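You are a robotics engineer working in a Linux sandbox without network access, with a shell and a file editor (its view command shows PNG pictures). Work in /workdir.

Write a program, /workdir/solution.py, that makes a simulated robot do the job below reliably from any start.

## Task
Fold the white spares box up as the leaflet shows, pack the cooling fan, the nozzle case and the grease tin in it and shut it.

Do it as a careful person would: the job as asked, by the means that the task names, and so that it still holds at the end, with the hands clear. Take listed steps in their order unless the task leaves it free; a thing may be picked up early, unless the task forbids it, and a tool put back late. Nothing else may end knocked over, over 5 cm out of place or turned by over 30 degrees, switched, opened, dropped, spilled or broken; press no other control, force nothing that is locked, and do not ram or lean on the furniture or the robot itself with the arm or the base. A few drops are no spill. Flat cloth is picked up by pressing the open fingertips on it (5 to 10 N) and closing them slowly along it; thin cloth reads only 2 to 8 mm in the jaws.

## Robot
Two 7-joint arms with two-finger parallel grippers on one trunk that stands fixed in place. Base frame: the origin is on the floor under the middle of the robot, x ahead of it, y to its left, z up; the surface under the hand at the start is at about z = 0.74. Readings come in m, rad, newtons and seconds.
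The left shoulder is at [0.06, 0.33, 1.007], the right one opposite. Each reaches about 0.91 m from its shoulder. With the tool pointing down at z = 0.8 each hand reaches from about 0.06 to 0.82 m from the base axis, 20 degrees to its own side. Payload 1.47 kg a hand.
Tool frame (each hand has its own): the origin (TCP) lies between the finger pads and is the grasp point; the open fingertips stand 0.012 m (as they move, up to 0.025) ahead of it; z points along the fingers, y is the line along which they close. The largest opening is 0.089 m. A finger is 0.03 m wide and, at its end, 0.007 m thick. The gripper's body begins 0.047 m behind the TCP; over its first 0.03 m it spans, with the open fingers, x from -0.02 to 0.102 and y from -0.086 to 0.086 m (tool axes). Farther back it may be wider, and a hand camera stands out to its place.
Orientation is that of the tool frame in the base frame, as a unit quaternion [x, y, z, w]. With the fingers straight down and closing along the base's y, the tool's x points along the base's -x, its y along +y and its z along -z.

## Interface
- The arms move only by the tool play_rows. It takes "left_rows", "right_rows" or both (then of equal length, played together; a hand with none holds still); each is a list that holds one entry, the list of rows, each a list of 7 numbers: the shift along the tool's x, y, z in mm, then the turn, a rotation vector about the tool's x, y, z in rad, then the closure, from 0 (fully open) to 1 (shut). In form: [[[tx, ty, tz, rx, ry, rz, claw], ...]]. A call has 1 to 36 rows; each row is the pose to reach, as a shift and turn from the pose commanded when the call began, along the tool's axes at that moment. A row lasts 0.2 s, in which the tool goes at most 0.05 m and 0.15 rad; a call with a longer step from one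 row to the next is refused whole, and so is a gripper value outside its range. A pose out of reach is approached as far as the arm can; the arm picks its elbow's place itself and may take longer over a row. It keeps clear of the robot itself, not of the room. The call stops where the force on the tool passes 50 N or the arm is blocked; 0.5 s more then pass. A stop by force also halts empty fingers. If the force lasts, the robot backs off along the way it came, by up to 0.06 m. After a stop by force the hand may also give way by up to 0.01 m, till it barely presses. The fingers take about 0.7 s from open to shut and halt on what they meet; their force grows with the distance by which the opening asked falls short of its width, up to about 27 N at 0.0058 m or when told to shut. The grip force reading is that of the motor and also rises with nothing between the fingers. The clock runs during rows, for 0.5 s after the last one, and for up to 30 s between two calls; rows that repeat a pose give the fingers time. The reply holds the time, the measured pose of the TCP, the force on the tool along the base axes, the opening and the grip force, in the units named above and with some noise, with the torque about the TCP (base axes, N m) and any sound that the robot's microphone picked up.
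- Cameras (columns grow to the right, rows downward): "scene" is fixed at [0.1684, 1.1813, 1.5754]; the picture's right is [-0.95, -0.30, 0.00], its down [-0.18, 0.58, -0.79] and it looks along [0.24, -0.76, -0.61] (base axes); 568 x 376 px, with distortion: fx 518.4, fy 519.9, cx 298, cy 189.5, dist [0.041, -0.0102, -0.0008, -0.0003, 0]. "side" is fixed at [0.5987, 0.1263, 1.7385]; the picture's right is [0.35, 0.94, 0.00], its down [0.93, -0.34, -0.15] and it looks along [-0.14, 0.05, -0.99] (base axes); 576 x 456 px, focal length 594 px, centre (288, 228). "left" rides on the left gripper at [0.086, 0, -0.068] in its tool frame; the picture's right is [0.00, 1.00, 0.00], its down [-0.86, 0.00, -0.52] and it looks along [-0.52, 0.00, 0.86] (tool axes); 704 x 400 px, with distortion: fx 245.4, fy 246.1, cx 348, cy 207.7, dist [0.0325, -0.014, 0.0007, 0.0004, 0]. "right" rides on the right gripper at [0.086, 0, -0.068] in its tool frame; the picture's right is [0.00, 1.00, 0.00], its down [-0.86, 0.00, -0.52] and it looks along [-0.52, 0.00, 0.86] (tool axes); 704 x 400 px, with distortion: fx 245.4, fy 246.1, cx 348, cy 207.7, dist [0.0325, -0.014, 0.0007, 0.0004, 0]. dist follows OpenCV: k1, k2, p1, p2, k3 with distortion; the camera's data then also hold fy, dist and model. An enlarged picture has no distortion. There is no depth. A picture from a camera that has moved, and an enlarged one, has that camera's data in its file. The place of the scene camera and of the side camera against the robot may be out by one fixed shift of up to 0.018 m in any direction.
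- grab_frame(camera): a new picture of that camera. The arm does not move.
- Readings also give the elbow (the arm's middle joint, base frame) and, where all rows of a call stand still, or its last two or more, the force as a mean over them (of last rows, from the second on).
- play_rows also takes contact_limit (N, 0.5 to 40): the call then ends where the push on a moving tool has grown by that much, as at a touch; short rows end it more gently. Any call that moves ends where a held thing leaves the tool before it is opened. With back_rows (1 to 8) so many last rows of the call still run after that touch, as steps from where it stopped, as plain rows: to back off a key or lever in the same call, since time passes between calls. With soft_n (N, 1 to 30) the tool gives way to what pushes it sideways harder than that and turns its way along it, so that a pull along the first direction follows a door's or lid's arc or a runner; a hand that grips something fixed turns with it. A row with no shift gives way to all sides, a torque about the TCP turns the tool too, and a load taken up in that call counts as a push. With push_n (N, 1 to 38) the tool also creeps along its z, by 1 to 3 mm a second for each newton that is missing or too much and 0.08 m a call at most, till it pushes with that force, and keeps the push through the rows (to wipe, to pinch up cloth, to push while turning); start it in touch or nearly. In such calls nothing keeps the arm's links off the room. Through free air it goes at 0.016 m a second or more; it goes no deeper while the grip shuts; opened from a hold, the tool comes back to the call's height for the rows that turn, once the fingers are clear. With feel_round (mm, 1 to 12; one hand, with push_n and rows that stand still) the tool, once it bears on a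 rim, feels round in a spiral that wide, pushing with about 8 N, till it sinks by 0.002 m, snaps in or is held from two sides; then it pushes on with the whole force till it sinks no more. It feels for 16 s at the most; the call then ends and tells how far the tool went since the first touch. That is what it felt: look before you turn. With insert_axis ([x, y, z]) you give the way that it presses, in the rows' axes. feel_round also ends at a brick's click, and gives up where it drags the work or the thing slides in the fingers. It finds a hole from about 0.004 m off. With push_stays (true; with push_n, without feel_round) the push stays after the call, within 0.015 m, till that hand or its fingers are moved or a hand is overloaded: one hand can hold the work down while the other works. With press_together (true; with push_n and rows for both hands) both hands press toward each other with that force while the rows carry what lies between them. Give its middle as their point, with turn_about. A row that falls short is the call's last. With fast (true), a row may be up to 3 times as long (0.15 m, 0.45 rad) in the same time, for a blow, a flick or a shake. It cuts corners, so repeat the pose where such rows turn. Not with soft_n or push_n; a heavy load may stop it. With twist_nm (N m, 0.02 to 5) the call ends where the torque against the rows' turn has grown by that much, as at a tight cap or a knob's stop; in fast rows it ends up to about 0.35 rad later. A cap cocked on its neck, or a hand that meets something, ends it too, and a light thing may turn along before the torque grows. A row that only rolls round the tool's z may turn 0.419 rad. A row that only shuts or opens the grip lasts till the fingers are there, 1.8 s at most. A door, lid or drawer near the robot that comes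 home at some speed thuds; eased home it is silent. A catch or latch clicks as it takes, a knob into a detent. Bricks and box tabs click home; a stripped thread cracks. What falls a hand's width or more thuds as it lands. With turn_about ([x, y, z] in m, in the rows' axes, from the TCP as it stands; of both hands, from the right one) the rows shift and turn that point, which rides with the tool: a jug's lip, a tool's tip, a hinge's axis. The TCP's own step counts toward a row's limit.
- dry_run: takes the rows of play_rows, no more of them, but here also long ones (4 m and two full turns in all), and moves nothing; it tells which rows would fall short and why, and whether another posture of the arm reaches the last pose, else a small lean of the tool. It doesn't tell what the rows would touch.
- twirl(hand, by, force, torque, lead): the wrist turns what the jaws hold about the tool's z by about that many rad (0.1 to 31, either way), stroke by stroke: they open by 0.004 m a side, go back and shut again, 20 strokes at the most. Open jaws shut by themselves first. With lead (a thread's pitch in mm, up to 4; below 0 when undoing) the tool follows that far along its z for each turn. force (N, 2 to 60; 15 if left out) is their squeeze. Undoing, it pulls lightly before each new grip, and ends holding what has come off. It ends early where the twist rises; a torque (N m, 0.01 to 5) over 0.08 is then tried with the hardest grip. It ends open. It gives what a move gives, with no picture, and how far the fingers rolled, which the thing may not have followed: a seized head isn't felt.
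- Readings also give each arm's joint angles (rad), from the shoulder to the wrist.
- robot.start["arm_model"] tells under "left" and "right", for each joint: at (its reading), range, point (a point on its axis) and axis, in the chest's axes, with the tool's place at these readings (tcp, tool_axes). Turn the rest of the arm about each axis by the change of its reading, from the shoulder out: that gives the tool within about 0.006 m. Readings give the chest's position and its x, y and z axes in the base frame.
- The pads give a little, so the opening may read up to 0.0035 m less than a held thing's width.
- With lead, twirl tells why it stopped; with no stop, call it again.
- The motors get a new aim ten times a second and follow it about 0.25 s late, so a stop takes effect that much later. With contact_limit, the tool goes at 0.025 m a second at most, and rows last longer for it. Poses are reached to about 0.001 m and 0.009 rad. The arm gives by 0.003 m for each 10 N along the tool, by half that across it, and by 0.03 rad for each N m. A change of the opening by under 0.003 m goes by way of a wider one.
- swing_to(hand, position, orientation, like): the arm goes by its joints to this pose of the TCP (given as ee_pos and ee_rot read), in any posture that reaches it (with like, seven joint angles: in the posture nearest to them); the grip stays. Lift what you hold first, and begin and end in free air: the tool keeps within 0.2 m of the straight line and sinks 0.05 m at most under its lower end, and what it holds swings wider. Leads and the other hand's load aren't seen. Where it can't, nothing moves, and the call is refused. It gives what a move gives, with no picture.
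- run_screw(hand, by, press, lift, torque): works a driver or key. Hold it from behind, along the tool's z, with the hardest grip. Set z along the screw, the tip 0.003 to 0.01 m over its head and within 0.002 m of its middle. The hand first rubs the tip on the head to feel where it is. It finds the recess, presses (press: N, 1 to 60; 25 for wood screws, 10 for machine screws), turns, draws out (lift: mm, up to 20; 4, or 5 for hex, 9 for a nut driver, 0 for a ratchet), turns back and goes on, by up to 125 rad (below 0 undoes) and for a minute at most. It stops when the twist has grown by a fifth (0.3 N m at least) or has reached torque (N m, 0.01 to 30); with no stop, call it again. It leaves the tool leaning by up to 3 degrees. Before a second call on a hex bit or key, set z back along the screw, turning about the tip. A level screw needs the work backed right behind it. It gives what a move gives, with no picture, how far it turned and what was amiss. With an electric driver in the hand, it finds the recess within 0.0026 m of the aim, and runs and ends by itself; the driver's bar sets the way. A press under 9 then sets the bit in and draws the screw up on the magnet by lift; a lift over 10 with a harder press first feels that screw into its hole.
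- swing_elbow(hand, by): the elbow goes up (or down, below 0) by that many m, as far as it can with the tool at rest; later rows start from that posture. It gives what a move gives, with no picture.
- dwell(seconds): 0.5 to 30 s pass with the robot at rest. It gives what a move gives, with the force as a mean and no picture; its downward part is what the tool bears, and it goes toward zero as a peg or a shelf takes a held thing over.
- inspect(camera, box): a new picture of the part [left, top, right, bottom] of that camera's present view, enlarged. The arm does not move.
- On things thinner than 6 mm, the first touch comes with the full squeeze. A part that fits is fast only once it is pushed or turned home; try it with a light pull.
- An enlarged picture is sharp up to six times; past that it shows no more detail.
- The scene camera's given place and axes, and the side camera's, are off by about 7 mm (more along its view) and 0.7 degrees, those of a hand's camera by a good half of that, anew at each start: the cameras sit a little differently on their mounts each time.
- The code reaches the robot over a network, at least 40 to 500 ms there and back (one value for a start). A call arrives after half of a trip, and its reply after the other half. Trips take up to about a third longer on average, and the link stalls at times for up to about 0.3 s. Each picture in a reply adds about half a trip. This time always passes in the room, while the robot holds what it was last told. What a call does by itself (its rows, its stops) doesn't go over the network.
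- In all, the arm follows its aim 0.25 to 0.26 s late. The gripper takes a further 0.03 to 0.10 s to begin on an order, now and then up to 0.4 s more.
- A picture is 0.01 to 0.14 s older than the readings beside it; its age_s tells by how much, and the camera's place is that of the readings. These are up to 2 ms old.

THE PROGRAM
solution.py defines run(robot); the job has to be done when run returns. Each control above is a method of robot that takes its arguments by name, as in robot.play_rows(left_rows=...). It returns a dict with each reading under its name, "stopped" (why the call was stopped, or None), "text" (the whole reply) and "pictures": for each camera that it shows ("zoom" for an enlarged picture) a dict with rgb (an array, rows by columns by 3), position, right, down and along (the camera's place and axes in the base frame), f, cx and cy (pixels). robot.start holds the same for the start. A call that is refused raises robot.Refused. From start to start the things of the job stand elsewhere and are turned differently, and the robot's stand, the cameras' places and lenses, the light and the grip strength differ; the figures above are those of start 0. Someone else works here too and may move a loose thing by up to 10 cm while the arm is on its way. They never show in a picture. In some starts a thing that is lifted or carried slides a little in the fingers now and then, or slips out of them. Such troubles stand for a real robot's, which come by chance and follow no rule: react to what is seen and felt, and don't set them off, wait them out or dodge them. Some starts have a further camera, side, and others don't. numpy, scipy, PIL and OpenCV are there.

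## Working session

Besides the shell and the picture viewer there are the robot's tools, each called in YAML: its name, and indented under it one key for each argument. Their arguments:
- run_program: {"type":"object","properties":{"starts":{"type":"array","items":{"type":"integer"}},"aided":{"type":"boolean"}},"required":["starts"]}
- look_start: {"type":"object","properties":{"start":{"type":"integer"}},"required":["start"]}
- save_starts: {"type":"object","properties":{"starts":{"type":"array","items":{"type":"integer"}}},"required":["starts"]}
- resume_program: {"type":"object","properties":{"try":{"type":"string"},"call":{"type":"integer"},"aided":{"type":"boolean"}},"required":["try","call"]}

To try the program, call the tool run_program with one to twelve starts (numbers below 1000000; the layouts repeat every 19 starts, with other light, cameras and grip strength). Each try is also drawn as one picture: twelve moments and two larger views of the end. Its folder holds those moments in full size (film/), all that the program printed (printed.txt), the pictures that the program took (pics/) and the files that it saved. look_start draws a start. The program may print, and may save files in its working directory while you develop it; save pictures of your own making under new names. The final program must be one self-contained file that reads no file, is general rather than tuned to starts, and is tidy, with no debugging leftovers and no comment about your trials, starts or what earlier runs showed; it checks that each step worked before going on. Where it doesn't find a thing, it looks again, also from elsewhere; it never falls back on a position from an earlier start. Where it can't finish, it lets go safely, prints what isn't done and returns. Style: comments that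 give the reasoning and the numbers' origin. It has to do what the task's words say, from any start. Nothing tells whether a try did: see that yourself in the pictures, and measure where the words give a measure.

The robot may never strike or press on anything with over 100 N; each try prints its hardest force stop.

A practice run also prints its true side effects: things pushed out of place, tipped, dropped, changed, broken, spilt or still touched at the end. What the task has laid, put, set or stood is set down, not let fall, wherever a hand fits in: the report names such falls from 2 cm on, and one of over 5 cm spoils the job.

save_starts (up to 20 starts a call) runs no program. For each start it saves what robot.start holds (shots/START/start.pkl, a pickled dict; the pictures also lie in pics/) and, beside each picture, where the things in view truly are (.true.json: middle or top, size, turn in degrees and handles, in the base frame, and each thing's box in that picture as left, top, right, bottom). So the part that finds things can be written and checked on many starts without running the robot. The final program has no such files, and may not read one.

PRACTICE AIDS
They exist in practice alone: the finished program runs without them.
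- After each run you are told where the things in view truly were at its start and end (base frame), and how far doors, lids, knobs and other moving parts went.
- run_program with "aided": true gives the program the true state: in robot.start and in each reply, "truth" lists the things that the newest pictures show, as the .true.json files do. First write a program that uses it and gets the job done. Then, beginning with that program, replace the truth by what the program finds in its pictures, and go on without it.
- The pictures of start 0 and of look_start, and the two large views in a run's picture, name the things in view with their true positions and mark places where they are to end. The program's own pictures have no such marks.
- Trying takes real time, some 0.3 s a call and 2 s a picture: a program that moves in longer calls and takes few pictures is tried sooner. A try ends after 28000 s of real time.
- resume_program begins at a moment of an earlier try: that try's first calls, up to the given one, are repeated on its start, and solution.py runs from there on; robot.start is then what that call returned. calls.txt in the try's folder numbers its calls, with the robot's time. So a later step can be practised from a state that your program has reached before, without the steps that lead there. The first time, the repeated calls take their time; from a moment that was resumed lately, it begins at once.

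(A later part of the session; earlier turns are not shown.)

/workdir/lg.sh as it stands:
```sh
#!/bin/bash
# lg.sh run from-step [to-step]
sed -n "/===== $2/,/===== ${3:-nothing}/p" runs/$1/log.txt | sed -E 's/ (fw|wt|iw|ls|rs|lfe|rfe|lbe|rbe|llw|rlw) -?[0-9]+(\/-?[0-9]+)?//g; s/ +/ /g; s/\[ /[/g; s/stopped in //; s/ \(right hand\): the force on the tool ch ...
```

run_program:
  starts: [7,8,9,10,12,14,15,17]
  aided: true

```text
start 7: the program ran to its end; ended at 1053 s after 342 calls; force stops 1, the hardest at 50 N; side effects: none; picture: runs/054_start7/film.png
truly, at the start (base frame, m): white spares box middle [0.358, 0.106, 0.741], turned -19.0 degrees; cooling fan middle [0.328, -0.163, 0.75], turned -169.0 degrees; white spares box inside top [0.359, 0.108, 0.743], turned -19.0 degrees; nozzle case middle [0.463, -0.193, 0.75], turned -66.0 degrees; grease tin middle [0.553, -0.102, 0.75], turned 126.0 degrees; white spares box right side middle [0.468, 0.067, 0.741], turned to 0.0 degrees (shut 90.0, open 0.0); white spares box back wall middle [0.394, 0.206, 0.741], turned to -0.0 degrees (shut 90.0, open 0.0); white spares box front wall middle [0.323, 0.006, 0.741], turned to -0.0 degrees (shut 90.0, open 0.0); white spares box left side middle [0.249, 0.145, 0.741], turned to 0.0 degrees (shut 90.0, open 0.0); white spares box wall top middle [0.314, -0.02, 0.741], turned to -0.0 degrees (shut 90.0, open 0.0); white spares box right back ear middle [0.503, 0.167, 0.741], turned to 0.0 degrees (shut 90.0, open 0.0); white spares box right front ear middle [0.432, -0.034, 0.741], turned to -0.0 degrees (shut 90.0, open 0.0); white spares box inner wall middle [0.304, -0.046, 0.741], turned to 0.0 degrees (shut 90.0, open 0.0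); white spares box left back ear middle [0.284, 0.245, 0.741], turned to 0.0 degrees (shut 90.0, open 0.0); white spares box left front ear middle [0.213, 0.044, 0.741], turned to -0.0 degrees (shut 90.0, open 0.0); white spares box lid middle [0.427, 0.302, 0.741], turned to 0.0 degrees (shut 90.0, open 0.0)
truly, at the end (base frame, m): white spares box middle [0.391, 0.097, 0.741], turned -15.0 degrees; cooling fan middle [0.422, 0.056, 0.753], turned -105.0 degrees; white spares box inside top [0.391, 0.099, 0.743], turned -15.0 degrees; nozzle case middle [0.355, 0.102, 0.753], turned 75.0 degrees; grease tin middle [0.437, 0.114, 0.753], turned -175.0 degrees; white spares box left back ear middle [0.35, 0.19, 0.766], turned to 89.5 degrees (shut 90.0, open 0.0); white spares box back wall middle [0.412, 0.177, 0.766], turned to 87.5 degrees (shut 90.0, open 0.0)
truly, parts that move: white spares box right side turns from 90 (shut) to 0 (open) degrees: 0 at the start, 0 to 146.6 on the way, 89.4 at the end; white spares box back wall turns from 90 (shut) to 0 (open) degrees: -0 at the start, -0.1 to 90.8 on the way, 87.5 at the end; white spares box front wall turns from 90 (shut) to 0 (open) degrees: -0 at the start, -0 to 91 on the way, 89.4 at the end; white spares box left side turns from 90 (shut) to 0 (open) degrees: 0 at the start, 0 to 150.7 on the way, 90.5 at the end; white spares box wall top turns from 90 (shut) to 0 (open) degrees: -0 at the start, -0 to 98.5 on the way, 89 at the end; white spares box right back ear turns from 90 (shut) to 0 (open) degrees: 0 at the start, -27.9 to 167.4 on the way, 89.5 at the end; white spares box right front ear turns from 90 (shut) to 0 (open) degrees: -0 at the start, -27.9 to 166.2 on the way, 89.6 at the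 end; white spares box inner wall turns from 90 (shut) to 0 (open) degrees: 0 at the start, 0 to 109 on the way, 90.2 at the end
Trying again, as the left hand was stopped in row 4 (left hand): the force on the tool passed its limit at 50 N (the readings are from after the stop); the commanded pose is now the measured one.
The box is folded, packed and shut.

start 8: the program ran to its end; ended at 1022 s after 335 calls; force stops 0; side effects: none; picture: runs/054_start8/film.png
truly, at the start (base frame, m): white spares box middle [0.446, -0.035, 0.741], turned 3.0 degrees; cooling fan middle [0.356, -0.276, 0.75], turned -43.0 degrees; white spares box inside top [0.446, -0.033, 0.743], turned 3.0 degrees; nozzle case middle [0.448, -0.292, 0.75], turned 125.0 degrees; grease tin middle [0.632, -0.3, 0.75], turned 163.0 degrees; white spares box back wall middle [0.441, 0.071, 0.741], turned to -0.0 degrees (shut 90.0, open 0.0); white spares box right side middle [0.562, -0.03, 0.741], turned to 0.0 degrees (shut 90.0, open 0.0); white spares box right back ear middle [0.557, 0.076, 0.741], turned to 0.0 degrees (shut 90.0, open 0.0); white spares box left side middle [0.33, -0.04, 0.741], turned to 0.0 degrees (shut 90.0, open 0.0); white spares box left back ear middle [0.326, 0.066, 0.741], turned to 0.0 degrees (shut 90.0, open 0.0); white spares box front wall middle [0.451, -0.141, 0.741], turned to -0.0 degrees (shut 90.0, open 0.0); white spares box lid middle [0.437, 0.172, 0.741], turned to 0.0 degrees (shut 90.0, open 0.0); white spares box wall top middle [0.452, -0.169, 0.741], turned to -0.0 degrees (shut 90.0, open 0.0); white spares box right front ear middle [0.567, -0.137, 0.741], turned to -0.0 degrees (shut 90.0, open 0.0);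 white spares box right lid wing middle [0.542, 0.18, 0.741], turned to 0.0 degrees (shut 90.0, open 0.0); white spares box left front ear middle [0.335, -0.147, 0.741], turned to -0.0 degrees (shut 90.0, open 0.0)
truly, at the end (base frame, m): white spares box middle [0.436, -0.028, 0.741], turned 3.0 degrees; cooling fan middle [0.48, -0.058, 0.753], turned 2.0 degrees; white spares box inside top [0.436, -0.026, 0.743], turned 3.0 degrees; grease tin middle [0.477, 0.001, 0.753], turned -103.0 degrees
truly, parts that move: white spares box back wall turns from 90 (shut) to 0 (open) degrees: -0 at the start, -0.1 to 90.8 on the way, 87.5 at the end; white spares box right side turns from 90 (shut) to 0 (open) degrees: 0 at the start, 0 to 144.6 on the way, 89.3 at the end; white spares box right back ear turns from 90 (shut) to 0 (open) degrees: 0 at the start, -23.7 to 164 on the way, 89.8 at the end; white spares box left side turns from 90 (shut) to 0 (open) degrees: 0 at the start, 0 to 150.2 on the way, 90.3 at the end; white spares box left back ear turns from 90 (shut) to 0 (open) degrees: 0 at the start, -43.1 to 163.2 on the way, 90.2 at the end; white spares box front wall turns from 90 (shut) to 0 (open) degrees: -0 at the start, -0 to 91 on the way, 89.4 at the end; white spares box lid turns from 90 (shut) to 0 (open) degrees: 0 at the start, -0.3 to 93 on the way, 93 at the end; white spares box wall top turns from 90 (shut) to 0 (open) degrees: -0 at the start, -0 to 98.6 on the way, 89.1 at the end
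The box is folded, packed and shut.

start 9: the program ran to its end; ended at 962 s after 332 calls; force stops 0; side effects: none; picture: runs/054_start9/film.png
truly, at the start (base frame, m): white spares box middle [0.387, 0.178, 0.741], turned -4.0 degrees; cooling fan middle [0.332, -0.143, 0.75], turned -160.0 degrees; white spares box inside top [0.387, 0.18, 0.743], turned -4.0 degrees; nozzle case middle [0.448, -0.122, 0.75], turned 93.0 degrees; grease tin middle [0.523, -0.042, 0.75], turned 57.0 degrees; white spares box right back ear middle [0.511, 0.275, 0.741], turned to 0.0 degrees (shut 90.0, open 0.0); white spares box back wall middle [0.395, 0.284, 0.741], turned to -0.0 degrees (shut 90.0, open 0.0); white spares box right side middle [0.503, 0.17, 0.741], turned to 0.0 degrees (shut 90.0, open 0.0); white spares box right lid wing middle [0.508, 0.38, 0.741], turned to 0.0 degrees (shut 90.0, open 0.0); white spares box lid middle [0.402, 0.385, 0.741], turned to 0.0 degrees (shut 90.0, open 0.0); leaflet middle [0.737, 0.184, 0.873], turned -86.0 degrees; white spares box left back ear middle [0.279, 0.292, 0.741], turned to 0.0 degrees (shut 90.0, open 0.0); white spares box right front ear middle [0.495, 0.063, 0.741], turned to -0.0 degrees (shut 90.0, open 0.0); white spares box front wall middle [0.379, 0.072, 0.741], turned to -0.0 degrees (shut 90.0, open 0.0); white spares box left side middle [0.271, 0.187, 0.741], turned to 0.0 degrees (shut 90.0, open 0.0); white spares box left lid wing middle [0.297, 0.396, 0.741], turned to 0.0 degrees (shut 90.0, open 0.0)
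truly, at the end (base frame, m): white spares box middle [0.42, 0.172, 0.741], turned -6.0 degrees; cooling fan middle [0.458, 0.143, 0.753], turned -96.0 degrees; white spares box inside top [0.421, 0.174, 0.743], turned -6.0 degrees; nozzle case middle [0.381, 0.177, 0.753], turned 84.0 degrees; grease tin middle [0.465, 0.202, 0.753], turned 111.0 degrees; white spares box left back ear middle [0.365, 0.257, 0.766], turned to 90.2 degrees (shut 90.0, open 0.0); white spares box back wall middle [0.429, 0.255, 0.766], turned to 87.5 degrees (shut 90.0, open 0.0); white spares box left lid wing middle [0.337, 0.185, 0.772], turned to 97.1 degrees (shut 90.0, open 0.0); white spares box lid middle [0.421, 0.18, 0.79], turned to 92.6 degrees (shut 90.0, open 0.0); white spares box right back ear middle [0.492, 0.244, 0.766], turned to 89.8 degrees (shut 90.0, open 0.0); white spares box left side middle [0.329, 0.182, 0.766], turned to 90.3 degrees (shut 90.0, open 0.0)
truly, parts that move: white spares box right back ear turns from 90 (shut) to 0 (open) degrees: 0 at the start, -27.9 to 162.1 on the way, 89.8 at the end; white spares box back wall turns from 90 (shut) to 0 (open) degrees: -0 at the start, -0.1 to 90.7 on the way, 87.5 at the end; white spares box right side turns from 90 (shut) to 0 (open) degrees: 0 at the start, 0 to 146.7 on the way, 89.8 at the end; white spares box right lid wing turns from 90 (shut) to 0 (open) degrees: 0 at the start, 0 to 166.5 on the way, 99.6 at the end; white spares box lid turns from 90 (shut) to 0 (open) degrees: 0 at the start, -0.4 to 92.6 on the way, 92.6 at the end; white spares box left back ear turns from 90 (shut) to 0 (open) degrees: 0 at the start, -36.7 to 161.9 on the way, 90.2 at the end; white spares box right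 front ear turns from 90 (shut) to 0 (open) degrees: -0 at the start, -27.9 to 165.1 on the way, 89.6 at the end; white spares box front wall turns from 90 (shut) to 0 (open) degrees: -0 at the start, -0 to 91 on the way, 89.4 at the end
The box is folded, packed and shut.

start 10: the program ran to its end; ended at 1082 s after 369 calls; force stops 0; side effects: none; picture: runs/054_start10/film.png
truly, at the start (base frame, m): white spares box middle [0.481, 0.195, 0.741], turned -12.0 degrees; cooling fan middle [0.365, -0.034, 0.75], turned 98.0 degrees; white spares box inside top [0.481, 0.197, 0.743], turned -12.0 degrees; nozzle case middle [0.603, -0.111, 0.75], turned 0.0 degrees; grease tin middle [0.499, -0.091, 0.75], turned 90.0 degrees; white spares box back wall middle [0.502, 0.299, 0.741], turned to -0.0 degrees (shut 90.0, open 0.0); white spares box lid middle [0.523, 0.398, 0.741], turned to 0.0 degrees (shut 90.0, open 0.0); white spares box left back ear middle [0.389, 0.323, 0.741], turned to 0.0 degrees (shut 90.0, open 0.0); white spares box left lid wing middle [0.42, 0.423, 0.741], turned to 0.0 degrees (shut 90.0, open 0.0); white spares box right back ear middle [0.616, 0.275, 0.741], turned to 0.0 degrees (shut 90.0, open 0.0); white spares box right lid wing middle [0.627, 0.38, 0.741], turned to 0.0 degrees (shut 90.0, open 0.0); white spares box inner wall middle [0.448, 0.037, 0.741], turned to 0.0 degrees (shut 90.0, open 0.0); white spares box left side middle [0.367, 0.219, 0.741], turned to 0.0 degrees (shut 90.0, open 0.0); white spares box lid flap middle [0.543, 0.493, 0.741], turned to 0.0 degrees (shut 90.0, open 0.0); white spares box wall top middle [0.453, 0.064, 0.741], turned to -0.0 degrees (shut 90.0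, open 0.0); white spares box right side middle [0.594, 0.172, 0.741], turned to 0.0 degrees (shut 90.0, open 0.0)
truly, at the end (base frame, m): white spares box middle [0.455, 0.131, 0.741], turned -7.0 degrees; cooling fan middle [0.493, 0.098, 0.753], turned 174.0 degrees; white spares box inside top [0.455, 0.133, 0.743], turned -7.0 degrees; nozzle case middle [0.414, 0.132, 0.753], turned 83.0 degrees; grease tin middle [0.498, 0.158, 0.753], turned 143.0 degrees; white spares box left back ear middle [0.401, 0.216, 0.766], turned to 91.4 degrees (shut 90.0, open 0.0); white spares box back wall middle [0.465, 0.213, 0.766], turned to 87.5 degrees (shut 90.0, open 0.0)
truly, parts that move: white spares box back wall turns from 90 (shut) to 0 (open) degrees: -0 at the start, -1.4 to 90.8 on the way, 87.5 at the end; white spares box lid turns from 90 (shut) to 0 (open) degrees: 0 at the start, -0.4 to 91.7 on the way, 91.7 at the end; white spares box left back ear turns from 90 (shut) to 0 (open) degrees: 0 at the start, -40.7 to 164.8 on the way, 91.4 at the end; white spares box left lid wing turns from 90 (shut) to 0 (open) degrees: 0 at the start, 0 to 160.6 on the way, 95.9 at the end; white spares box right back ear turns from 90 (shut) to 0 (open) degrees: 0 at the start, -25.7 to 163.6 on the way, 90.3 at the end; white spares box right lid wing turns from 90 (shut) to 0 (open) degrees: 0 at the start, 0 to 168.5 on the way, 100.8 at the end; white spares box inner wall turns from 90 (shut) to 0 (open) degrees: 0 at the start, 0 to 109.3 on the way, 88.8 at the end; white spares box left side turns from 90 (shut) to 0 (open) degrees: 0 at the start, 0 to 149.6 on the way, 90.7 at the end
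Trying again, as the cooling fan is not between the fingers.
The right elbow stays where it is, as swing_to was refused: it found no way there; nothing moved.
Trying again, as the right hand does not get to [416. 138. 834.].
The box is folded, packed and shut.

start 12: the program ran to its end; ended at 988 s after 337 calls; force stops 0; side effects: none; picture: runs/054_start12/film.png
truly, at the start (base frame, m): white spares box middle [0.482, 0.215, 0.741], turned 0.0 degrees; cooling fan middle [0.286, -0.171, 0.75], turned 4.0 degrees; white spares box inside top [0.482, 0.217, 0.743], turned 0.0 degrees; nozzle case middle [0.312, -0.089, 0.75], turned 168.0 degrees; grease tin middle [0.527, -0.128, 0.75], turned 173.0 degrees; white spares box left side middle [0.366, 0.216, 0.741], turned to 0.0 degrees (shut 90.0, open 0.0); white spares box left back ear middle [0.367, 0.322, 0.741], turned to 0.0 degrees (shut 90.0, open 0.0); white spares box left front ear middle [0.365, 0.109, 0.741], turned to -0.0 degrees (shut 90.0, open 0.0); white spares box back wall middle [0.483, 0.322, 0.741], turned to -0.0 degrees (shut 90.0, open 0.0); white spares box front wall middle [0.481, 0.109, 0.741], turned to -0.0 degrees (shut 90.0, open 0.0); white spares box wall top middle [0.481, 0.081, 0.741], turned to -0.0 degrees (shut 90.0, open 0.0); white spares box inner wall middle [0.481, 0.054, 0.741], turned to 0.0 degrees (shut 90.0, open 0.0); white spares box right side middle [0.598, 0.215, 0.741], turned to 0.0 degrees (shut 90.0, open 0.0); white spares box left lid wing middle [0.378, 0.427, 0.741], turned to 0.0 degrees (shut 90.0, open 0.0); white spares box lid middle [0.483, 0.423, 0.741], turned to 0.0 degrees (shut 90.0, open 0.0); white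 spares box right back ear middle [0.599, 0.32, 0.741], turned to 0.0 degrees (shut 90.0, open 0.0)
truly, at the end (base frame, m): white spares box middle [0.461, 0.136, 0.741], turned -1.0 degrees; cooling fan middle [0.501, 0.107, 0.753], turned 89.0 degrees; white spares box inside top [0.461, 0.137, 0.743], turned -1.0 degrees; nozzle case middle [0.419, 0.136, 0.753], turned -91.0 degrees; grease tin middle [0.502, 0.166, 0.753], turned -128.0 degrees; white spares box left back ear middle [0.398, 0.215, 0.766], turned to 89.4 degrees (shut 90.0, open 0.0); white spares box back wall middle [0.462, 0.218, 0.766], turned to 87.4 degrees (shut 90.0, open 0.0)
truly, parts that move: white spares box left side turns from 90 (shut) to 0 (open) degrees: 0 at the start, 0 to 149.4 on the way, 89.6 at the end; white spares box left back ear turns from 90 (shut) to 0 (open) degrees: 0 at the start, -40 to 163.2 on the way, 89.4 at the end; white spares box left front ear turns from 90 (shut) to 0 (open) degrees: -0 at the start, -40 to 163.2 on the way, 89.6 at the end; white spares box back wall turns from 90 (shut) to 0 (open) degrees: -0 at the start, -0.1 to 90.7 on the way, 87.4 at the end; white spares box front wall turns from 90 (shut) to 0 (open) degrees: -0 at the start, -0 to 91 on the way, 89.4 at the end; white spares box wall top turns from 90 (shut) to 0 (open) degrees: -0 at the start, -0 to 97.3 on the way, 89 at the end; white spares box inner wall turns from 90 (shut) to 0 (open) degrees: 0 at the start, 0 to 108.9 on the way, 90.1 at the end; white spares box right side turns from 90 (shut) to 0 (open) degrees: 0 at the start, 0 to 144.6 on the way, 89.1 at the end
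The box is folded, packed and shut.

start 14: the program ran to its end; ended at 955 s after 336 calls; force stops 0; side effects: none; picture: runs/054_start14/film.png
truly, at the start (base frame, m): white spares box middle [0.462, 0.122, 0.741], turned -5.0 degrees; cooling fan middle [0.276, -0.07, 0.75], turned -130.0 degrees; white spares box inside top [0.462, 0.124, 0.743], turned -5.0 degrees; nozzle case middle [0.501, -0.156, 0.75], turned 60.0 degrees; grease tin middle [0.358, -0.155, 0.75], turned 0.0 degrees; white spares box back wall middle [0.471, 0.228, 0.741], turned to -0.0 degrees (shut 90.0, open 0.0); white spares box right back ear middle [0.587, 0.218, 0.741], turned to 0.0 degrees (shut 90.0, open 0.0); white spares box lid middle [0.48, 0.329, 0.741], turned to 0.0 degrees (shut 90.0, open 0.0); white spares box right side middle [0.578, 0.112, 0.741], turned to 0.0 degrees (shut 90.0, open 0.0); white spares box left back ear middle [0.356, 0.237, 0.741], turned to 0.0 degrees (shut 90.0, open 0.0); white spares box right lid wing middle [0.586, 0.323, 0.741], turned to 0.0 degrees (shut 90.0, open 0.0); white spares box left side middle [0.346, 0.132, 0.741], turned to 0.0 degrees (shut 90.0, open 0.0); leaflet middle [0.737, 0.273, 0.873], turned -99.0 degrees; white spares box left lid wing middle [0.375, 0.341, 0.741], turned to 0.0 degrees (shut 90.0, open 0.0); white spares box front wall middle [0.453, 0.016, 0.741], turned to -0.0 degrees (shut 90.0, open 0.0); white spares box lid flap middle [0.488, 0.425, 0.741], turned to 0.0 degrees (shut 90.0, open 0.0)
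truly, at the end (base frame, m): white spares box middle [0.43, 0.127, 0.741], turned -6.0 degrees; cooling fan middle [0.468, 0.095, 0.753], turned -96.0 degrees; white spares box inside top [0.431, 0.129, 0.743], turned -6.0 degrees; nozzle case middle [0.391, 0.129, 0.753], turned 84.0 degrees; grease tin middle [0.475, 0.153, 0.753], turned 54.0 degrees; white spares box left back ear middle [0.375, 0.211, 0.766], turned to 90.5 degrees (shut 90.0, open 0.0); white spares box back wall middle [0.439, 0.21, 0.766], turned to 87.4 degrees (shut 90.0, open 0.0)
truly, parts that move: white spares box back wall turns from 90 (shut) to 0 (open) degrees: -0 at the start, -0.1 to 90.7 on the way, 87.4 at the end; white spares box right back ear turns from 90 (shut) to 0 (open) degrees: 0 at the start, -27.9 to 163.4 on the way, 89.7 at the end; white spares box lid turns from 90 (shut) to 0 (open) degrees: 0 at the start, -0.3 to 91.6 on the way, 91.6 at the end; white spares box right side turns from 90 (shut) to 0 (open) degrees: 0 at the start, 0 to 146.1 on the way, 89.2 at the end; white spares box left back ear turns from 90 (shut) to 0 (open) degrees: 0 at the start, -43.7 to 161.8 on the way, 90.5 at the end; white spares box right lid wing turns from 90 (shut) to 0 (open) degrees: 0 at the start, 0 to 168.2 on the way, 100.7 at the end; white spares box left side turns from 90 (shut) to 0 (open) degrees: 0 at the start, 0 to 150.4 on the way, 90.8 at the end; white spares box left lid wing turns from 90 (shut) to 0 (open) degrees: 0 at the start, 0 to 163.4 on the way, 97.7 at the end
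The box is folded, packed and shut.

start 15: the program ran to its end; ended at 856 s after 279 calls; force stops 2, the hardest at 53 N; side effects: spares box is still touched; spares box flap is still touched; picture: runs/054_start15/film.png
truly, at the start (base frame, m): white spares box middle [0.355, 0.133, 0.741], turned -4.0 degrees; cooling fan middle [0.305, -0.161, 0.75], turned 17.0 degrees; white spares box inside top [0.355, 0.135, 0.743], turned -4.0 degrees; nozzle case middle [0.504, -0.104, 0.75], turned -141.0 degrees; grease tin middle [0.587, 0.031, 0.75], turned -161.0 degrees; leaflet middle [0.671, 0.297, 0.873], turned -82.0 degrees; white spares box right back ear middle [0.479, 0.23, 0.741], turned to 0.0 degrees (shut 90.0, open 0.0); white spares box right lid wing middle [0.477, 0.335, 0.741], turned to 0.0 degrees (shut 90.0, open 0.0); white spares box right side middle [0.471, 0.124, 0.741], turned to 0.0 degrees (shut 90.0, open 0.0); white spares box back wall middle [0.363, 0.239, 0.741], turned to -0.0 degrees (shut 90.0, open 0.0); white spares box lid middle [0.371, 0.34, 0.741], turned to 0.0 degrees (shut 90.0, open 0.0); white spares box inner wall middle [0.343, -0.028, 0.741], turned to 0.0 degrees (shut 90.0, open 0.0); white spares box wall top middle [0.345, -0.001, 0.741], turned to -0.0 degrees (shut 90.0, open 0.0); white spares box right front ear middle [0.463, 0.017, 0.741], turned to -0.0 degrees (shut 90.0, open 0.0); white spares box lid flap middle [0.378, 0.436, 0.741], turned to 0.0 degrees (shut 90.0, open 0.0); white spares box front wall middle [0.347, 0.027, 0.741], turned to -0.0 degrees (shut 90.0, open 0.0)
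truly, at the end (base frame, m): white spares box middle [0.207, 0.309, 0.838], turned 1.0 degrees; cooling fan middle [0.305, -0.161, 0.75], turned 17.0 degrees; white spares box inside top [0.207, 0.309, 0.84], turned 1.0 degrees; nozzle case middle [0.506, -0.107, 0.75], turned -144.0 degrees; grease tin middle [0.646, 0.058, 0.75], turned -112.0 degrees; white spares box lid flap middle [0.296, 0.468, 1.074], turned to 30.5 degrees (shut 90.0, open 0.0); white spares box lid middle [0.265, 0.43, 0.993], turned to -1.0 degrees (shut 90.0, open 0.0); white spares box right lid wing middle [0.349, 0.416, 0.974], turned to 97.6 degrees (shut 90.0, open 0.0); white spares box left lid wing middle [0.191, 0.414, 1.035], turned to 97.8 degrees (shut 90.0, open 0.0); white spares box back wall middle [0.234, 0.379, 0.912], turned to 16.1 degrees (shut 90.0, open 0.0); white spares box right back ear middle [0.291, 0.347, 0.881], turned to 94.1 degrees (shut 90.0, open 0.0); white spares box left back ear middle [0.172, 0.344, 0.926], turned to 97.8 degrees (shut 90.0, open 0.0); white spares box right side middle [0.298, 0.293, 0.821], turned to 91.6 degrees (shut 90.0, open 0.0); white spares box left side middle [0.128, 0.291, 0.887], turned to 89.8 degrees (shut 90.0, open 0.0); white spares box inner wall middle [0.195, 0.239, 0.805], turned to 84.5 degrees (shut 90.0, open 0.0); white spares box wall top middle [0.2, 0.219, 0.818], turned to 94.7 degrees (shut 90.0, open 0.0)
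truly, parts that move: white spares box right back ear turns from 90 (shut) to 0 (open) degrees: 0 at the start, -27 to 159.5 on the way, 94.1 at the end; white spares box right lid wing turns from 90 (shut) to 0 (open) degrees: 0 at the start, 0 to 163.4 on the way, 97.6 at the end; white spares box right side turns from 90 (shut) to 0 (open) degrees: 0 at the start, 0 to 145.8 on the way, 91.6 at the end; white spares box back wall turns from 90 (shut) to 0 (open) degrees: -0 at the start, -1.5 to 46.4 on the way, 16.1 at the end; white spares box lid turns from 90 (shut) to 0 (open) degrees: 0 at the start, -1 to 9.5 on the way, -1 at the end; white spares box inner wall turns from 90 (shut) to 0 (open) degrees: 0 at the start, 0 to 109.8 on the way, 84.5 at the end; white spares box wall top turns from 90 (shut) to 0 (open) degrees: -0 at the start, -0 to 98.4 on the way, 94.7 at the end; white spares box right front ear turns from 90 (shut) to 0 (open) degrees: -0 at the start, -27.1 to 164.5 on the way, 89.6 at the end
Trying again, as the left hand was stopped in row 3 (right hand): the force on the tool passed its limit at 50 N (the readings are from after the stop); the commanded pose is now the measured one.
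Stopped, as the left hand was stopped in row 17 (right hand): the force on the tool passed its limit at 53 N (the readings are from after the stop); the commanded pose is now the measured one. Not done: raising the back wall, packing the spares, shutting the lid.

start 17: the program ran to its end; ended at 1156 s after 373 calls; force stops 1, the hardest at 50 N; side effects: none; picture: runs/054_start17/film.png
truly, at the start (base frame, m): white spares box middle [0.4, 0.061, 0.741], turned 17.0 degrees; cooling fan middle [0.433, -0.253, 0.75], turned 4.0 degrees; white spares box inside top [0.4, 0.063, 0.743], turned 17.0 degrees; nozzle case middle [0.544, -0.162, 0.75], turned -123.0 degrees; grease tin middle [0.309, -0.129, 0.75], turned 110.0 degrees; white spares box inner wall middle [0.447, -0.094, 0.741], turned to -0.0 degrees (shut 90.0, open 0.0); white spares box front wall middle [0.431, -0.041, 0.741], turned to -0.0 degrees (shut 90.0, open 0.0); white spares box left side middle [0.289, 0.027, 0.741], turned to 0.0 degrees (shut 90.0, open 0.0); white spares box back wall middle [0.369, 0.163, 0.741], turned to 0.0 degrees (shut 90.0, open 0.0); white spares box wall top middle [0.439, -0.067, 0.741], turned to -0.0 degrees (shut 90.0, open 0.0); white spares box right side middle [0.511, 0.095, 0.741], turned to 0.0 degrees (shut 90.0, open 0.0); white spares box left front ear middle [0.32, -0.075, 0.741], turned to -0.0 degrees (shut 90.0, open 0.0); white spares box left back ear middle [0.258, 0.129, 0.741], turned to 0.0 degrees (shut 90.0, open 0.0); white spares box right front ear middle [0.542, -0.008, 0.741], turned to -0.0 degrees (shut 90.0, open 0.0); white spares box right back ear middle [0.48, 0.196, 0.741], turned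 to 0.0 degrees (shut 90.0, open 0.0); white spares box lid middle [0.34, 0.259, 0.741], turned to 0.0 degrees (shut 90.0, open 0.0)
truly, at the end (base frame, m): white spares box middle [0.43, 0.07, 0.741], turned 2.0 degrees; cooling fan middle [0.472, 0.041, 0.753], turned 93.0 degrees; white spares box inside top [0.429, 0.072, 0.743], turned 2.0 degrees; nozzle case middle [0.39, 0.065, 0.753], turned -88.0 degrees; grease tin middle [0.47, 0.101, 0.753], turned 161.0 degrees
truly, parts that move: white spares box inner wall turns from 90 (shut) to 0 (open) degrees: -0 at the start, -0 to 109.2 on the way, 89.8 at the end; white spares box front wall turns from 90 (shut) to 0 (open) degrees: -0 at the start, -0 to 91.3 on the way, 89.4 at the end; white spares box left side turns from 90 (shut) to 0 (open) degrees: 0 at the start, 0 to 150.1 on the way, 90 at the end; white spares box back wall turns from 90 (shut) to 0 (open) degrees: 0 at the start, -0.1 to 90.8 on the way, 87.5 at the end; white spares box wall top turns from 90 (shut) to 0 (open) degrees: -0 at the start, -0 to 98.6 on the way, 89.3 at the end; white spares box right side turns from 90 (shut) to 0 (open) degrees: 0 at the start, 0 to 142.9 on the way, 89.2 at the end; white spares box left front ear turns from 90 (shut) to 0 (open) degrees: -0 at the start, -42.6 to 171.1 on the way, 89.6 at the end; white spares box left back ear turns from 90 (shut) to 0 (open) degrees: 0 at the start, -42.6 to 164.7 on the way, 91.1 at the end
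Trying again, as the right hand was stopped in row 4 (right hand): the force on the tool passed its limit at 50 N (the readings are from after the stop); the commanded pose is now the measured one.
Trying again, as the nozzle case slipped out of the fingers.
The box is folded, packed and shut.
```

View /workdir/runs/054_start15/film.png

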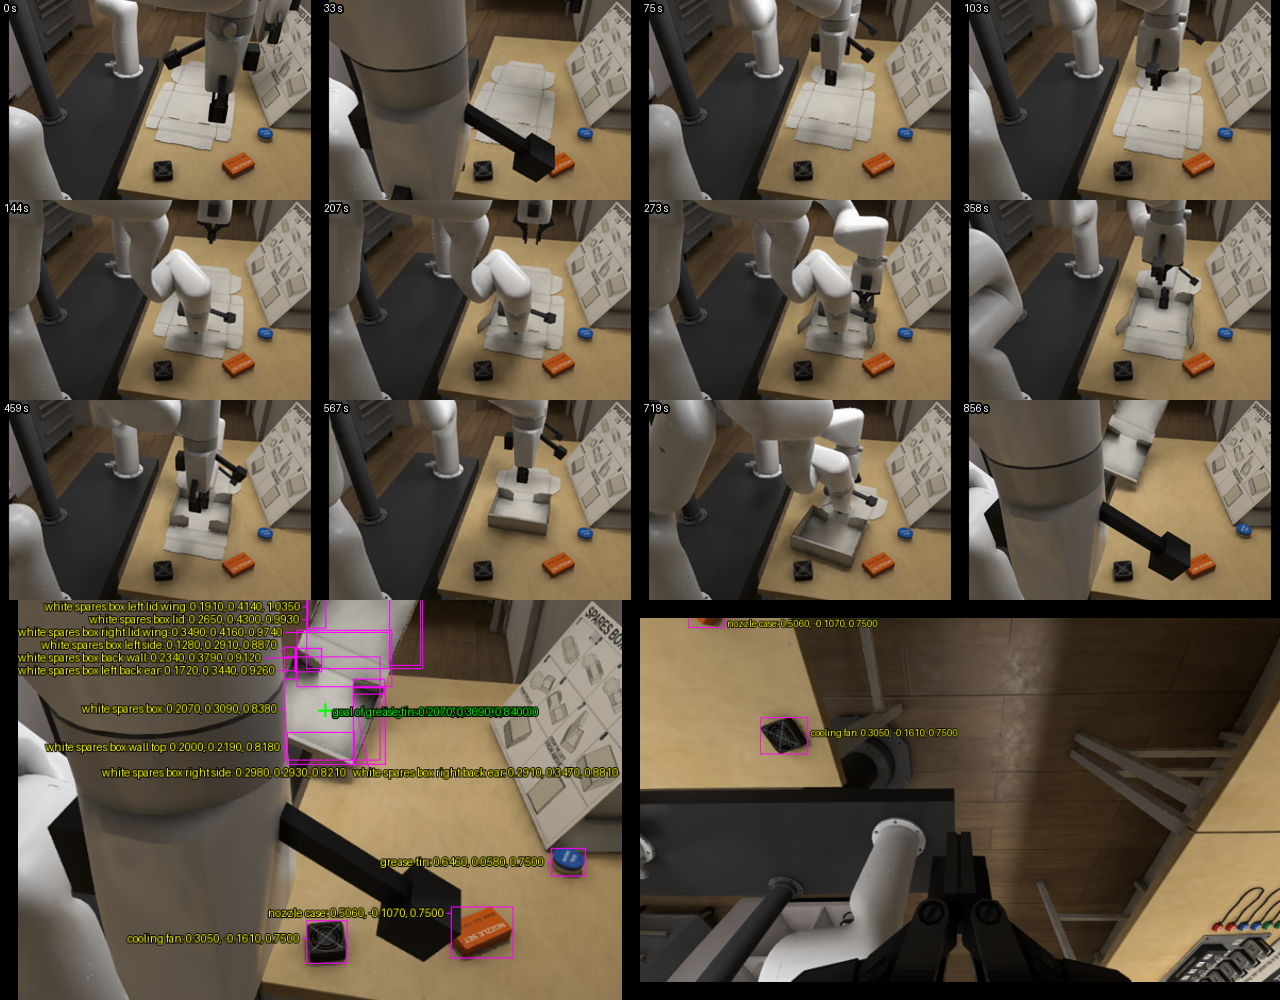

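```bash
cd /workdir; ./lg.sh 054_start15 fold_lid end| cut -c1-200 | tail -32; p(){ awk -v a=$2 -v b=$3 '$1>=a && $1<=b' runs/$1/joints.txt | cut -c1-190;}; p 054_start15 250 280
```

```text
228 t718 held [-1.6 2.7 2.9] llw=163
231 t725 look left 270 0 150/233 [361.4 -22.7 -13.8] err [0.4 -0.7 0.2]
231 t725 look left 270 120 151/233 [361.4 -22.7 -13.8] err [0.4 -0.7 0.2]
235 t736 landed [-49.2 -0.4] [-1. -0.1 3.8] llw=98
236 t738 edge [-38.6 0.6] [-7.3 -0.9 2.5] 
237 t740 lift [-37.5 5.8] [-8.7 0.3 -1.7] rlw=8
238 t741 roll [-37.2 8.7] [-9.8 -1.3 -1.3] rlw=10
239 t744 up [-26.1 30.9] [-6.8 -1.8 1.7] rlw=45
241 t764 held [-0.5 -0.5 4.3] rlw=163
244 t770 look left 270 0 149/232 [361.8 -22.2 -13.2] err [-0.2 -1.2 -0.2]
244 t770 look left 270 120 149/232 [361.8 -22.2 -13.2] err [-0.2 -1.2 -0.2]
248 t782 landed [-48.9 0.4] [-0.6 -2.6 4.3] rlw=98
249 t785 edge [-40.7 0.4] [-9.6 -0.1 5.3] 
250 t787 lift [-40.2 6.1] [-7.2 1.9 -0.3] lf=8
251 t788 roll [-40.9 8.1] [-9.1 0.1 -0.8] 
252 t791 up [-29.1 31.3] [-7.9 -1.4 3.3] lf=47
253 t795 held [-3.5 -0.6 1.5] lf=132
256 t802 look left 270 0 112/198 [364.1 -15.8 -13.1] err [2.1 5.2 -0.1] lf 75/68
256 t802 look left 270 120 112/221 [364.1 -15.8 -13.1] err [2.1 5.2 -0.1] lf 75/68
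===== raise_back call 257 t 806.2 [2.1 0.8 -2.1 2.3 0.7 1.3 1. ] [0.7 0.5 0.3 2.2 1. 0.1 0.2]
260 t810 look right None 0 199/340 [361. -23.2 -12.9] err [1. -0.2 0.1] lf 75/68
260 t810 look right None 120 197/339 [361. -23.2 -12.9] err [1. -0.2 0.1] lf 75/68
266 t822 look left 270 0 107/220 [362.9 -17.2 -13. ] err [1.9 5.8 -0. ] lf 76
266 t822 look left 270 120 107/220 [362.9 -17.2 -13. ] err [1.9 5.8 -0. ] lf 75
268 t826 look left 270 0 126/265 [362.8 -15.5 -13.1] err [1.8 7.5 -0.1] lf 78
268 t826 look left 270 120 126/265 [362.7 -15.5 -13.1] err [1.7 7.5 -0.1] lf 78
270 t829 look left 270 0 166/297 [362.4 -20.5 -13.5] err [1.4 2.5 -0.5] lf 72
270 t829 look left 270 120 181/299 [362.1 -21.7 -13.4] err [1.1 1.3 -0.4] lf 70
270 t829 hold [-0.1 -0.7 0.1] [-0.8 0.6 24. ] 
 STOP row 3 (right hand): the force on the tool passed its limit at 50 N (the readings are from after the stop); the commanded pose is now the me
 STOP row 17 (right hand): the force on the tool passed its limit at 53 N (the readings are from after the stop); the commanded pose is now the m
===== end call 275 t 845.5 [2.2 0.6 -2.1 2.3 0.6 1.4 0.7] [0.9 0.2 -0.1 2.5 1.6 0.3 -0.5]
250 t786.6 play_ L [429 252 762] [ 144  -10 -136  150   -5   21    3] [ 153  350 1288] R [395 131 764] [ 32  32  27 122  62  -2   3] [ 211 -207 1231]
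251 t788.2 play_ L [428 253 765] [ 142  -19 -135  137   -6   43   -4] [ 188  383 1273] R [395 131 764] [ 32  32  27 122  62  -2   3] [ 211 -207 1231]
252 t790.7 play_ L [426 241 788] [ 140  -15 -131  136   -2   46   -4] [ 169  370 1281] R [395 131 764] [ 32  32  27 122  62  -2   3] [ 211 -207 1231]
253 t794.9 play_ L [418 222 790] [ 135   -4 -120  149   -1   29    1] [ 127  330 1296] R [395 131 764] [ 32  32  27 122  62  -2   3] [ 213 -206 1232]
254 t797.9 play_ L [429 267 863] [ 132   14 -125  144   24   48  -25] [  64  269 1297] R [395 131 764] [ 32  32  27 122  62  -2   3] [ 212 -205 1230]
255 t802.0 play_ L [423 241 971] [ 120   43 -120  133   37   76   58] [   6  149 1237] R [395 131 764] [ 32  32  27 122  62  -2   3] [ 213 -208 1229]
257 t806.2 play_ L [423 241 970] [ 120   43 -120  133   37   76   58] [   6  149 1237] R [392 127 784] [ 40  27  18 125  57   3  12] [ 185 -203 1243]
258 t808.8 play_ L [423 241 970] [ 120   43 -120  133   37   76   58] [   6  149 1237] R [368  -2 926] [ 46 -13  -3 147  38  26  25] [  52 -343 1304]
259 t810.1 play_ L [423 242 970] [ 120   43 -120  133   37   76   58] [   6  149 1237] R [368  -3 872] [ 50  -5  -5 148  53  18  11] [  77 -317 1307]
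261 t814.9 play_ L [423 242 970] [ 120   43 -120  133   37   76   58] [   6  149 1237] R [364 -11 772] [ 51  12  -3 142  96  15 -32] [ 133 -243 1281]
262 t816.7 play_ L [423 242 970] [ 120   43 -120  133   37   76   58] [   6  149 1237] R [364 -11 765] [ 51  14  -3 141  99  15 -35] [ 139 -239 1279]
263 t818.8 play_ L [423 241 971] [ 120   43 -120  133   37   76   58] [   6  149 1237] R [365 -10 764] [ 50  14  -3 141 100  15 -36] [ 139 -238 1280]
264 t820.6 play_ L [423 242 971] [ 120   43 -120  133   37   76   58] [   6  149 1237] R [365 -11 764] [ 50  14  -3 141 103  16 -39] [ 142 -240 1276]
265 t822.1 play_ L [421 240 970] [ 121   43 -120  133   38   76   58] [   7  152 1237] R [365 -11 764] [ 50  14  -3 141 103  16 -39] [ 142 -240 1276]
267 t825.7 play_ L [ 420  240 1012] [ 121   45 -125  128   36   83   59] [   3  147 1236] R [365 -11 764] [ 50  14  -3 141 103  16 -39] [ 142 -240 1276]
269 t829.3 play_ L [ 394  246 1048] [ 125   47 -132  126   33   90   58] [ -17  150 1236] R [365 -11 764] [ 50  14  -3 141 103  16 -39] [ 142 -240 1276]
271 t835.8 play_ L [432 272 832] [ 130    4 -126  144   23   43  -27] [  98  310 1302] R [365 -11 764] [ 50  14  -3 141 103  16 -39] [ 142 -240 1276]
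272 t837.6 play_ L [429 261 778] [ 134   -9 -129  147   10   30  -17] [ 141  358 1296] R [365 -11 764] [ 50  14  -3 141 103  16 -39] [ 142 -240 1276]
273 t839.0 play_ L [431 262 781] [ 134   -9 -129  147   10   30  -17] [ 145  357 1292] R [366 -11 766] [ 50  14  -3 141 102  16 -39] [ 139 -240 1281]
274 t841.3 play_ L [430 260 847] [ 130    8 -125  143   26   46  -28] [  88  291 1302] R [366  -9 767] [ 50  14  -3 141 103  16 -39] [ 139 -240 1281]
275 t845.5 play_ L [400 205 960] [ 125   36 -119  131   34   80   43] [  10  181 1258] R [381  -6 791] [ 50  11  -3 141  92  14 -28] [ 134 -250 1287]
276 t847.4 play_ L [401 208 961] [ 124   37 -119  131   35   80   45] [   9  174 1259] R [381  -7 834] [ 50   3  -4 145  75  15 -12] [ 103 -279 1297]
277 t851.4 play_ L [404 210 961] [ 125   39 -120  131   36   79   48] [   6  170 1252] R [ 317 -469 1094] [  8 -41 -24 127 -15  91 -10] [ -89 -374 1262]
278 t852.4 play_ L [404 210 961] [ 125   38 -120  131   36   79   48] [   6  170 1252] R [ 317 -469 1094] [  8 -41 -24 127 -15  91 -10] [ -89 -374 1262]
279 t856.1 play_ L [ 320  468 1090] [ 120   39 -158  128   13   89  -43] [   5  192 1263] R [ 317 -469 1094] [  8 -41 -24 127 -15  91 -10] [ -89 -374 1262]
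```

```bash
cd /workdir && p(){ awk -v a=$2 -v b=$3 '$1>=a && $1<=b' runs/$1/joints.txt | cut -c1-190;}; for s in 7 17; do grep -B3 -A3 "passed its limit" runs/054_start$s/log.txt | cut -c1-170; n=$(grep -B8 "passed its limit" runs/054_start$s/log.txt | grep -o "^[0-9]* t" | tail -1 | cut -d' ' -f1); p 054_start$s $((n-5)) $((n+5)); done; grep -h "passed its limit\|blocked" runs/05*/log.txt | cut -c1-100 | sort | uniq -c
```

```text
   spares nc [355.1 104.9  75.1] err [1.1 1.9] cf [424.3  60.8 164.7] err [3.3 3.8] gt [437.8 116.5  26.6] err [1.8 1.5] | unseen []
===== shut call 301 t 916.4 [ 2.1  0.7 -2.8  2.2  0.2  1.6 -0.7] [ 2.5  0.6 -1.9  2.1  0.6  1.3  2.2]
303 t919 look right -120 0 149/210 [391.1  95.5 -14.9] err [ 1.1 -1.5  0.1] fw 90/89 wt 90/89 iw 90/90 bw 24 lf 71/69 ls 90/90 llw 98/99 lfe 90/90 lbe 98/98 rs 90/89 rlw 
   STOP stopped in row 4 (left hand): the force on the tool passed its limit at 50 N (the readings are from after the stop); the commanded pose is now the mea
317 t958 look right -110 0 99/165 [391.5  96.2 -14.9] err [ 0.5 -1.8  0.1] fw 90/89 wt 90/89 iw 90/90 bw 76 l 58 lf 71/69 ls 90/90 llw 98/99 lfe 90/90 lbe 98/98 rs 90/89 
317 t958 look right -110 120 99/165 [391.5  96.2 -14.9] err [ 0.5 -1.8  0.1] fw 90/89 wt 90/89 iw 90/90 bw 76 l 58 lf 71/69 ls 90/90 llw 98/99 lfe 90/90 lbe 98/98 rs 90/8
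323 t975 shut left [0.3 2.6 0.3] bw=91 l=14
298 t905.9 play_ L [ 321  469 1091] [ 121   39 -159  128   13   89  -43] [   1  197 1266] R [355 106 851] [ 30  21  28 113 -13  49 -10] [ 177 -236 1264]
299 t912.7 play_ L [ 321  469 1091] [ 121   39 -159  128   13   89  -43] [   1  197 1266] R [359 -22 998] [ 20 -10  24 122   5  67 147] [  50 -313 1305]
300 t916.4 swing L [ 321  469 1091] [ 121   39 -159  128   13   89  -43] [   1  197 1266] R [ 361  -21 1000] [ 142   34 -110  118   32   77  124] [ -24 -202 1259]
302 t918.8 play_ L [ 321  469 1091] [ 121   39 -159  128   13   89  -43] [   1  197 1266] R [ 361  -20 1000] [ 142   34 -111  119   33   77  124] [ -28 -201 1259]
304 t921.9 play_ L [ 321  469 1091] [ 121   39 -159  128   13   89  -43] [   1  197 1266] R [352 -51 980] [ 159   45 -132  146   65   63   97] [ -97 -232 1241]
305 t923.4 play_ L [ 321  469 1091] [ 121   39 -159  128   13   89  -43] [   3  194 1264] R [348 -51 865] [ 150   36 -112  153   84   49   82] [ -51 -209 1255]
306 t925.5 play_ L [ 321  469 1091] [ 121   39 -159  128   13   89  -43] [   3  194 1264] R [366  -7 795] [123  32 -78 144  98  41  73] [  13 -163 1252]
307 t928.4 play_ L [485 445 980] [ 119  -28 -146   92   24  102  -43] [ 173  472 1244] R [366  -8 796] [123  32 -78 144  99  41  73] [  13 -163 1252]
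308 t932.4 swing L [484 445 980] [-34  25   0  92  34 108 -52] [ 201  424 1253] R [366  -8 796] [123  32 -78 144  99  41  73] [  13 -163 1252]
119 t407 look right -110 0 232/368 [434.7  73.6   2. ] err [0.7 0.6 0. ] ls 83/83 lfe -45/-22 lbe 98/99 rs 78/78 rfe -42/-8 rbe 98/98
119 t407 look right -110 120 232/368 [434.7  73.6   2. ] err [0.7 0.6 0. ] ls 83/83 lfe -45/-22 lbe 98/99 rs 78/78 rfe -42/-8 rbe 98/98
119 t407 hold [-0.8 -1.7 -0.1] [-0.1 -0.8 30.4] lbe=99
   STOP stopped in row 4 (right hand): the force on the tool passed its limit at 50 N (the readings are from after the stop); the commanded pose is now the me
124 t418 look right -70 0 271/360 [434.9  73.5   2.1] err [0.9 0.5 0.1] ls 83/83 lfe -45/-22 lbe 100/99 rs 78/78 rfe -9/-8 rbe 100/98
128 t444 ear held [-0.4  0.3  0.6] rfe=169 rs=76
131 t449 look right -70 0 288/393 [432.6  73.1   0.4] err [ 0.6  0.1 -0.6] ls 83/83 lfe -45/-22 lbe 100/99 rs 76/76 rfe 101/101 rbe 100/98
114 t396.2 play_ L [432 120 765] [ 20  14   3 142  69  28 -38] [ 171  287 1281] R [ 318 -467 1091] [ 119   40 -159  128   14   90  -44] [   5 -191 1265]
115 t398.3 play_ L [432 120 764] [ 20  14   3 141  69  29 -39] [ 173  287 1281] R [ 317 -467 1091] [ 119   40 -159  128   14   90  -44] [   5 -191 1265]
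116 t400.2 play_ L [432 120 764] [ 19  14   3 142  71  28 -41] [ 173  287 1281] R [ 317 -467 1091] [ 119   40 -159  128   14   90  -44] [   5 -191 1265]
117 t404.9 play_ L [432 120 764] [ 19  14   3 142  71  28 -41] [ 173  287 1281] R [438 -39 967] [ 107   71 -109  109   65  101   81] [  25  -53 1119]
118 t406.8 swing L [432 120 764] [ 19  14   3 142  71  28 -41] [ 173  287 1281] R [437 -37 970] [118  31 -93 113  33  72 101] [  39 -173 1258]
120 t411.5 play_ L [432 120 764] [ 19  14   3 142  71  28 -41] [ 173  287 1281] R [574  -2 826] [ 74  53 -59  89  48  66  93] [ 169 -102 1160]
121 t413.4 play_ L [432 120 766] [ 19  13   3 142  71  29 -41] [ 168  286 1280] R [571  -1 764] [ 72  58 -54  89  51  61  92] [ 178  -91 1136]
122 t416.0 play_ L [432 120 766] [ 19  13   3 142  71  29 -41] [ 168  286 1280] R [572  -2 850] [ 74  50 -58  88  45  68  96] [ 169 -108 1176]
123 t418.5 play_ L [432 120 766] [ 19  13   3 142  71  29 -41] [ 168  286 1280] R [438   2 971] [112  29 -83 107  30  72 107] [  52 -172 1259]
      1    STOP stopped in row 17 (right hand): the force on the tool passed its limit at 53 N (the readings
      1    STOP stopped in row 3 (right hand): the force on the tool passed its limit at 50 N (the readings 
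      1    STOP stopped in row 4 (left hand): the force on the tool passed its limit at 50 N (the readings a
      2    STOP stopped in row 4 (right hand): the arm was blocked (hand on something outside); the commande
      1    STOP stopped in row 4 (right hand): the force on the tool passed its limit at 50 N (the readings 
      1    STOP stopped in row 5 (right hand): the arm was blocked (hand on something outside); the commande
      1    STOP stopped in row 6 (right hand): the force on the tool passed its limit at 50 N (the readings 
      1    STOP stopped in row 7 (left hand): the force on the tool passed its limit at 50 N (the readings a
```

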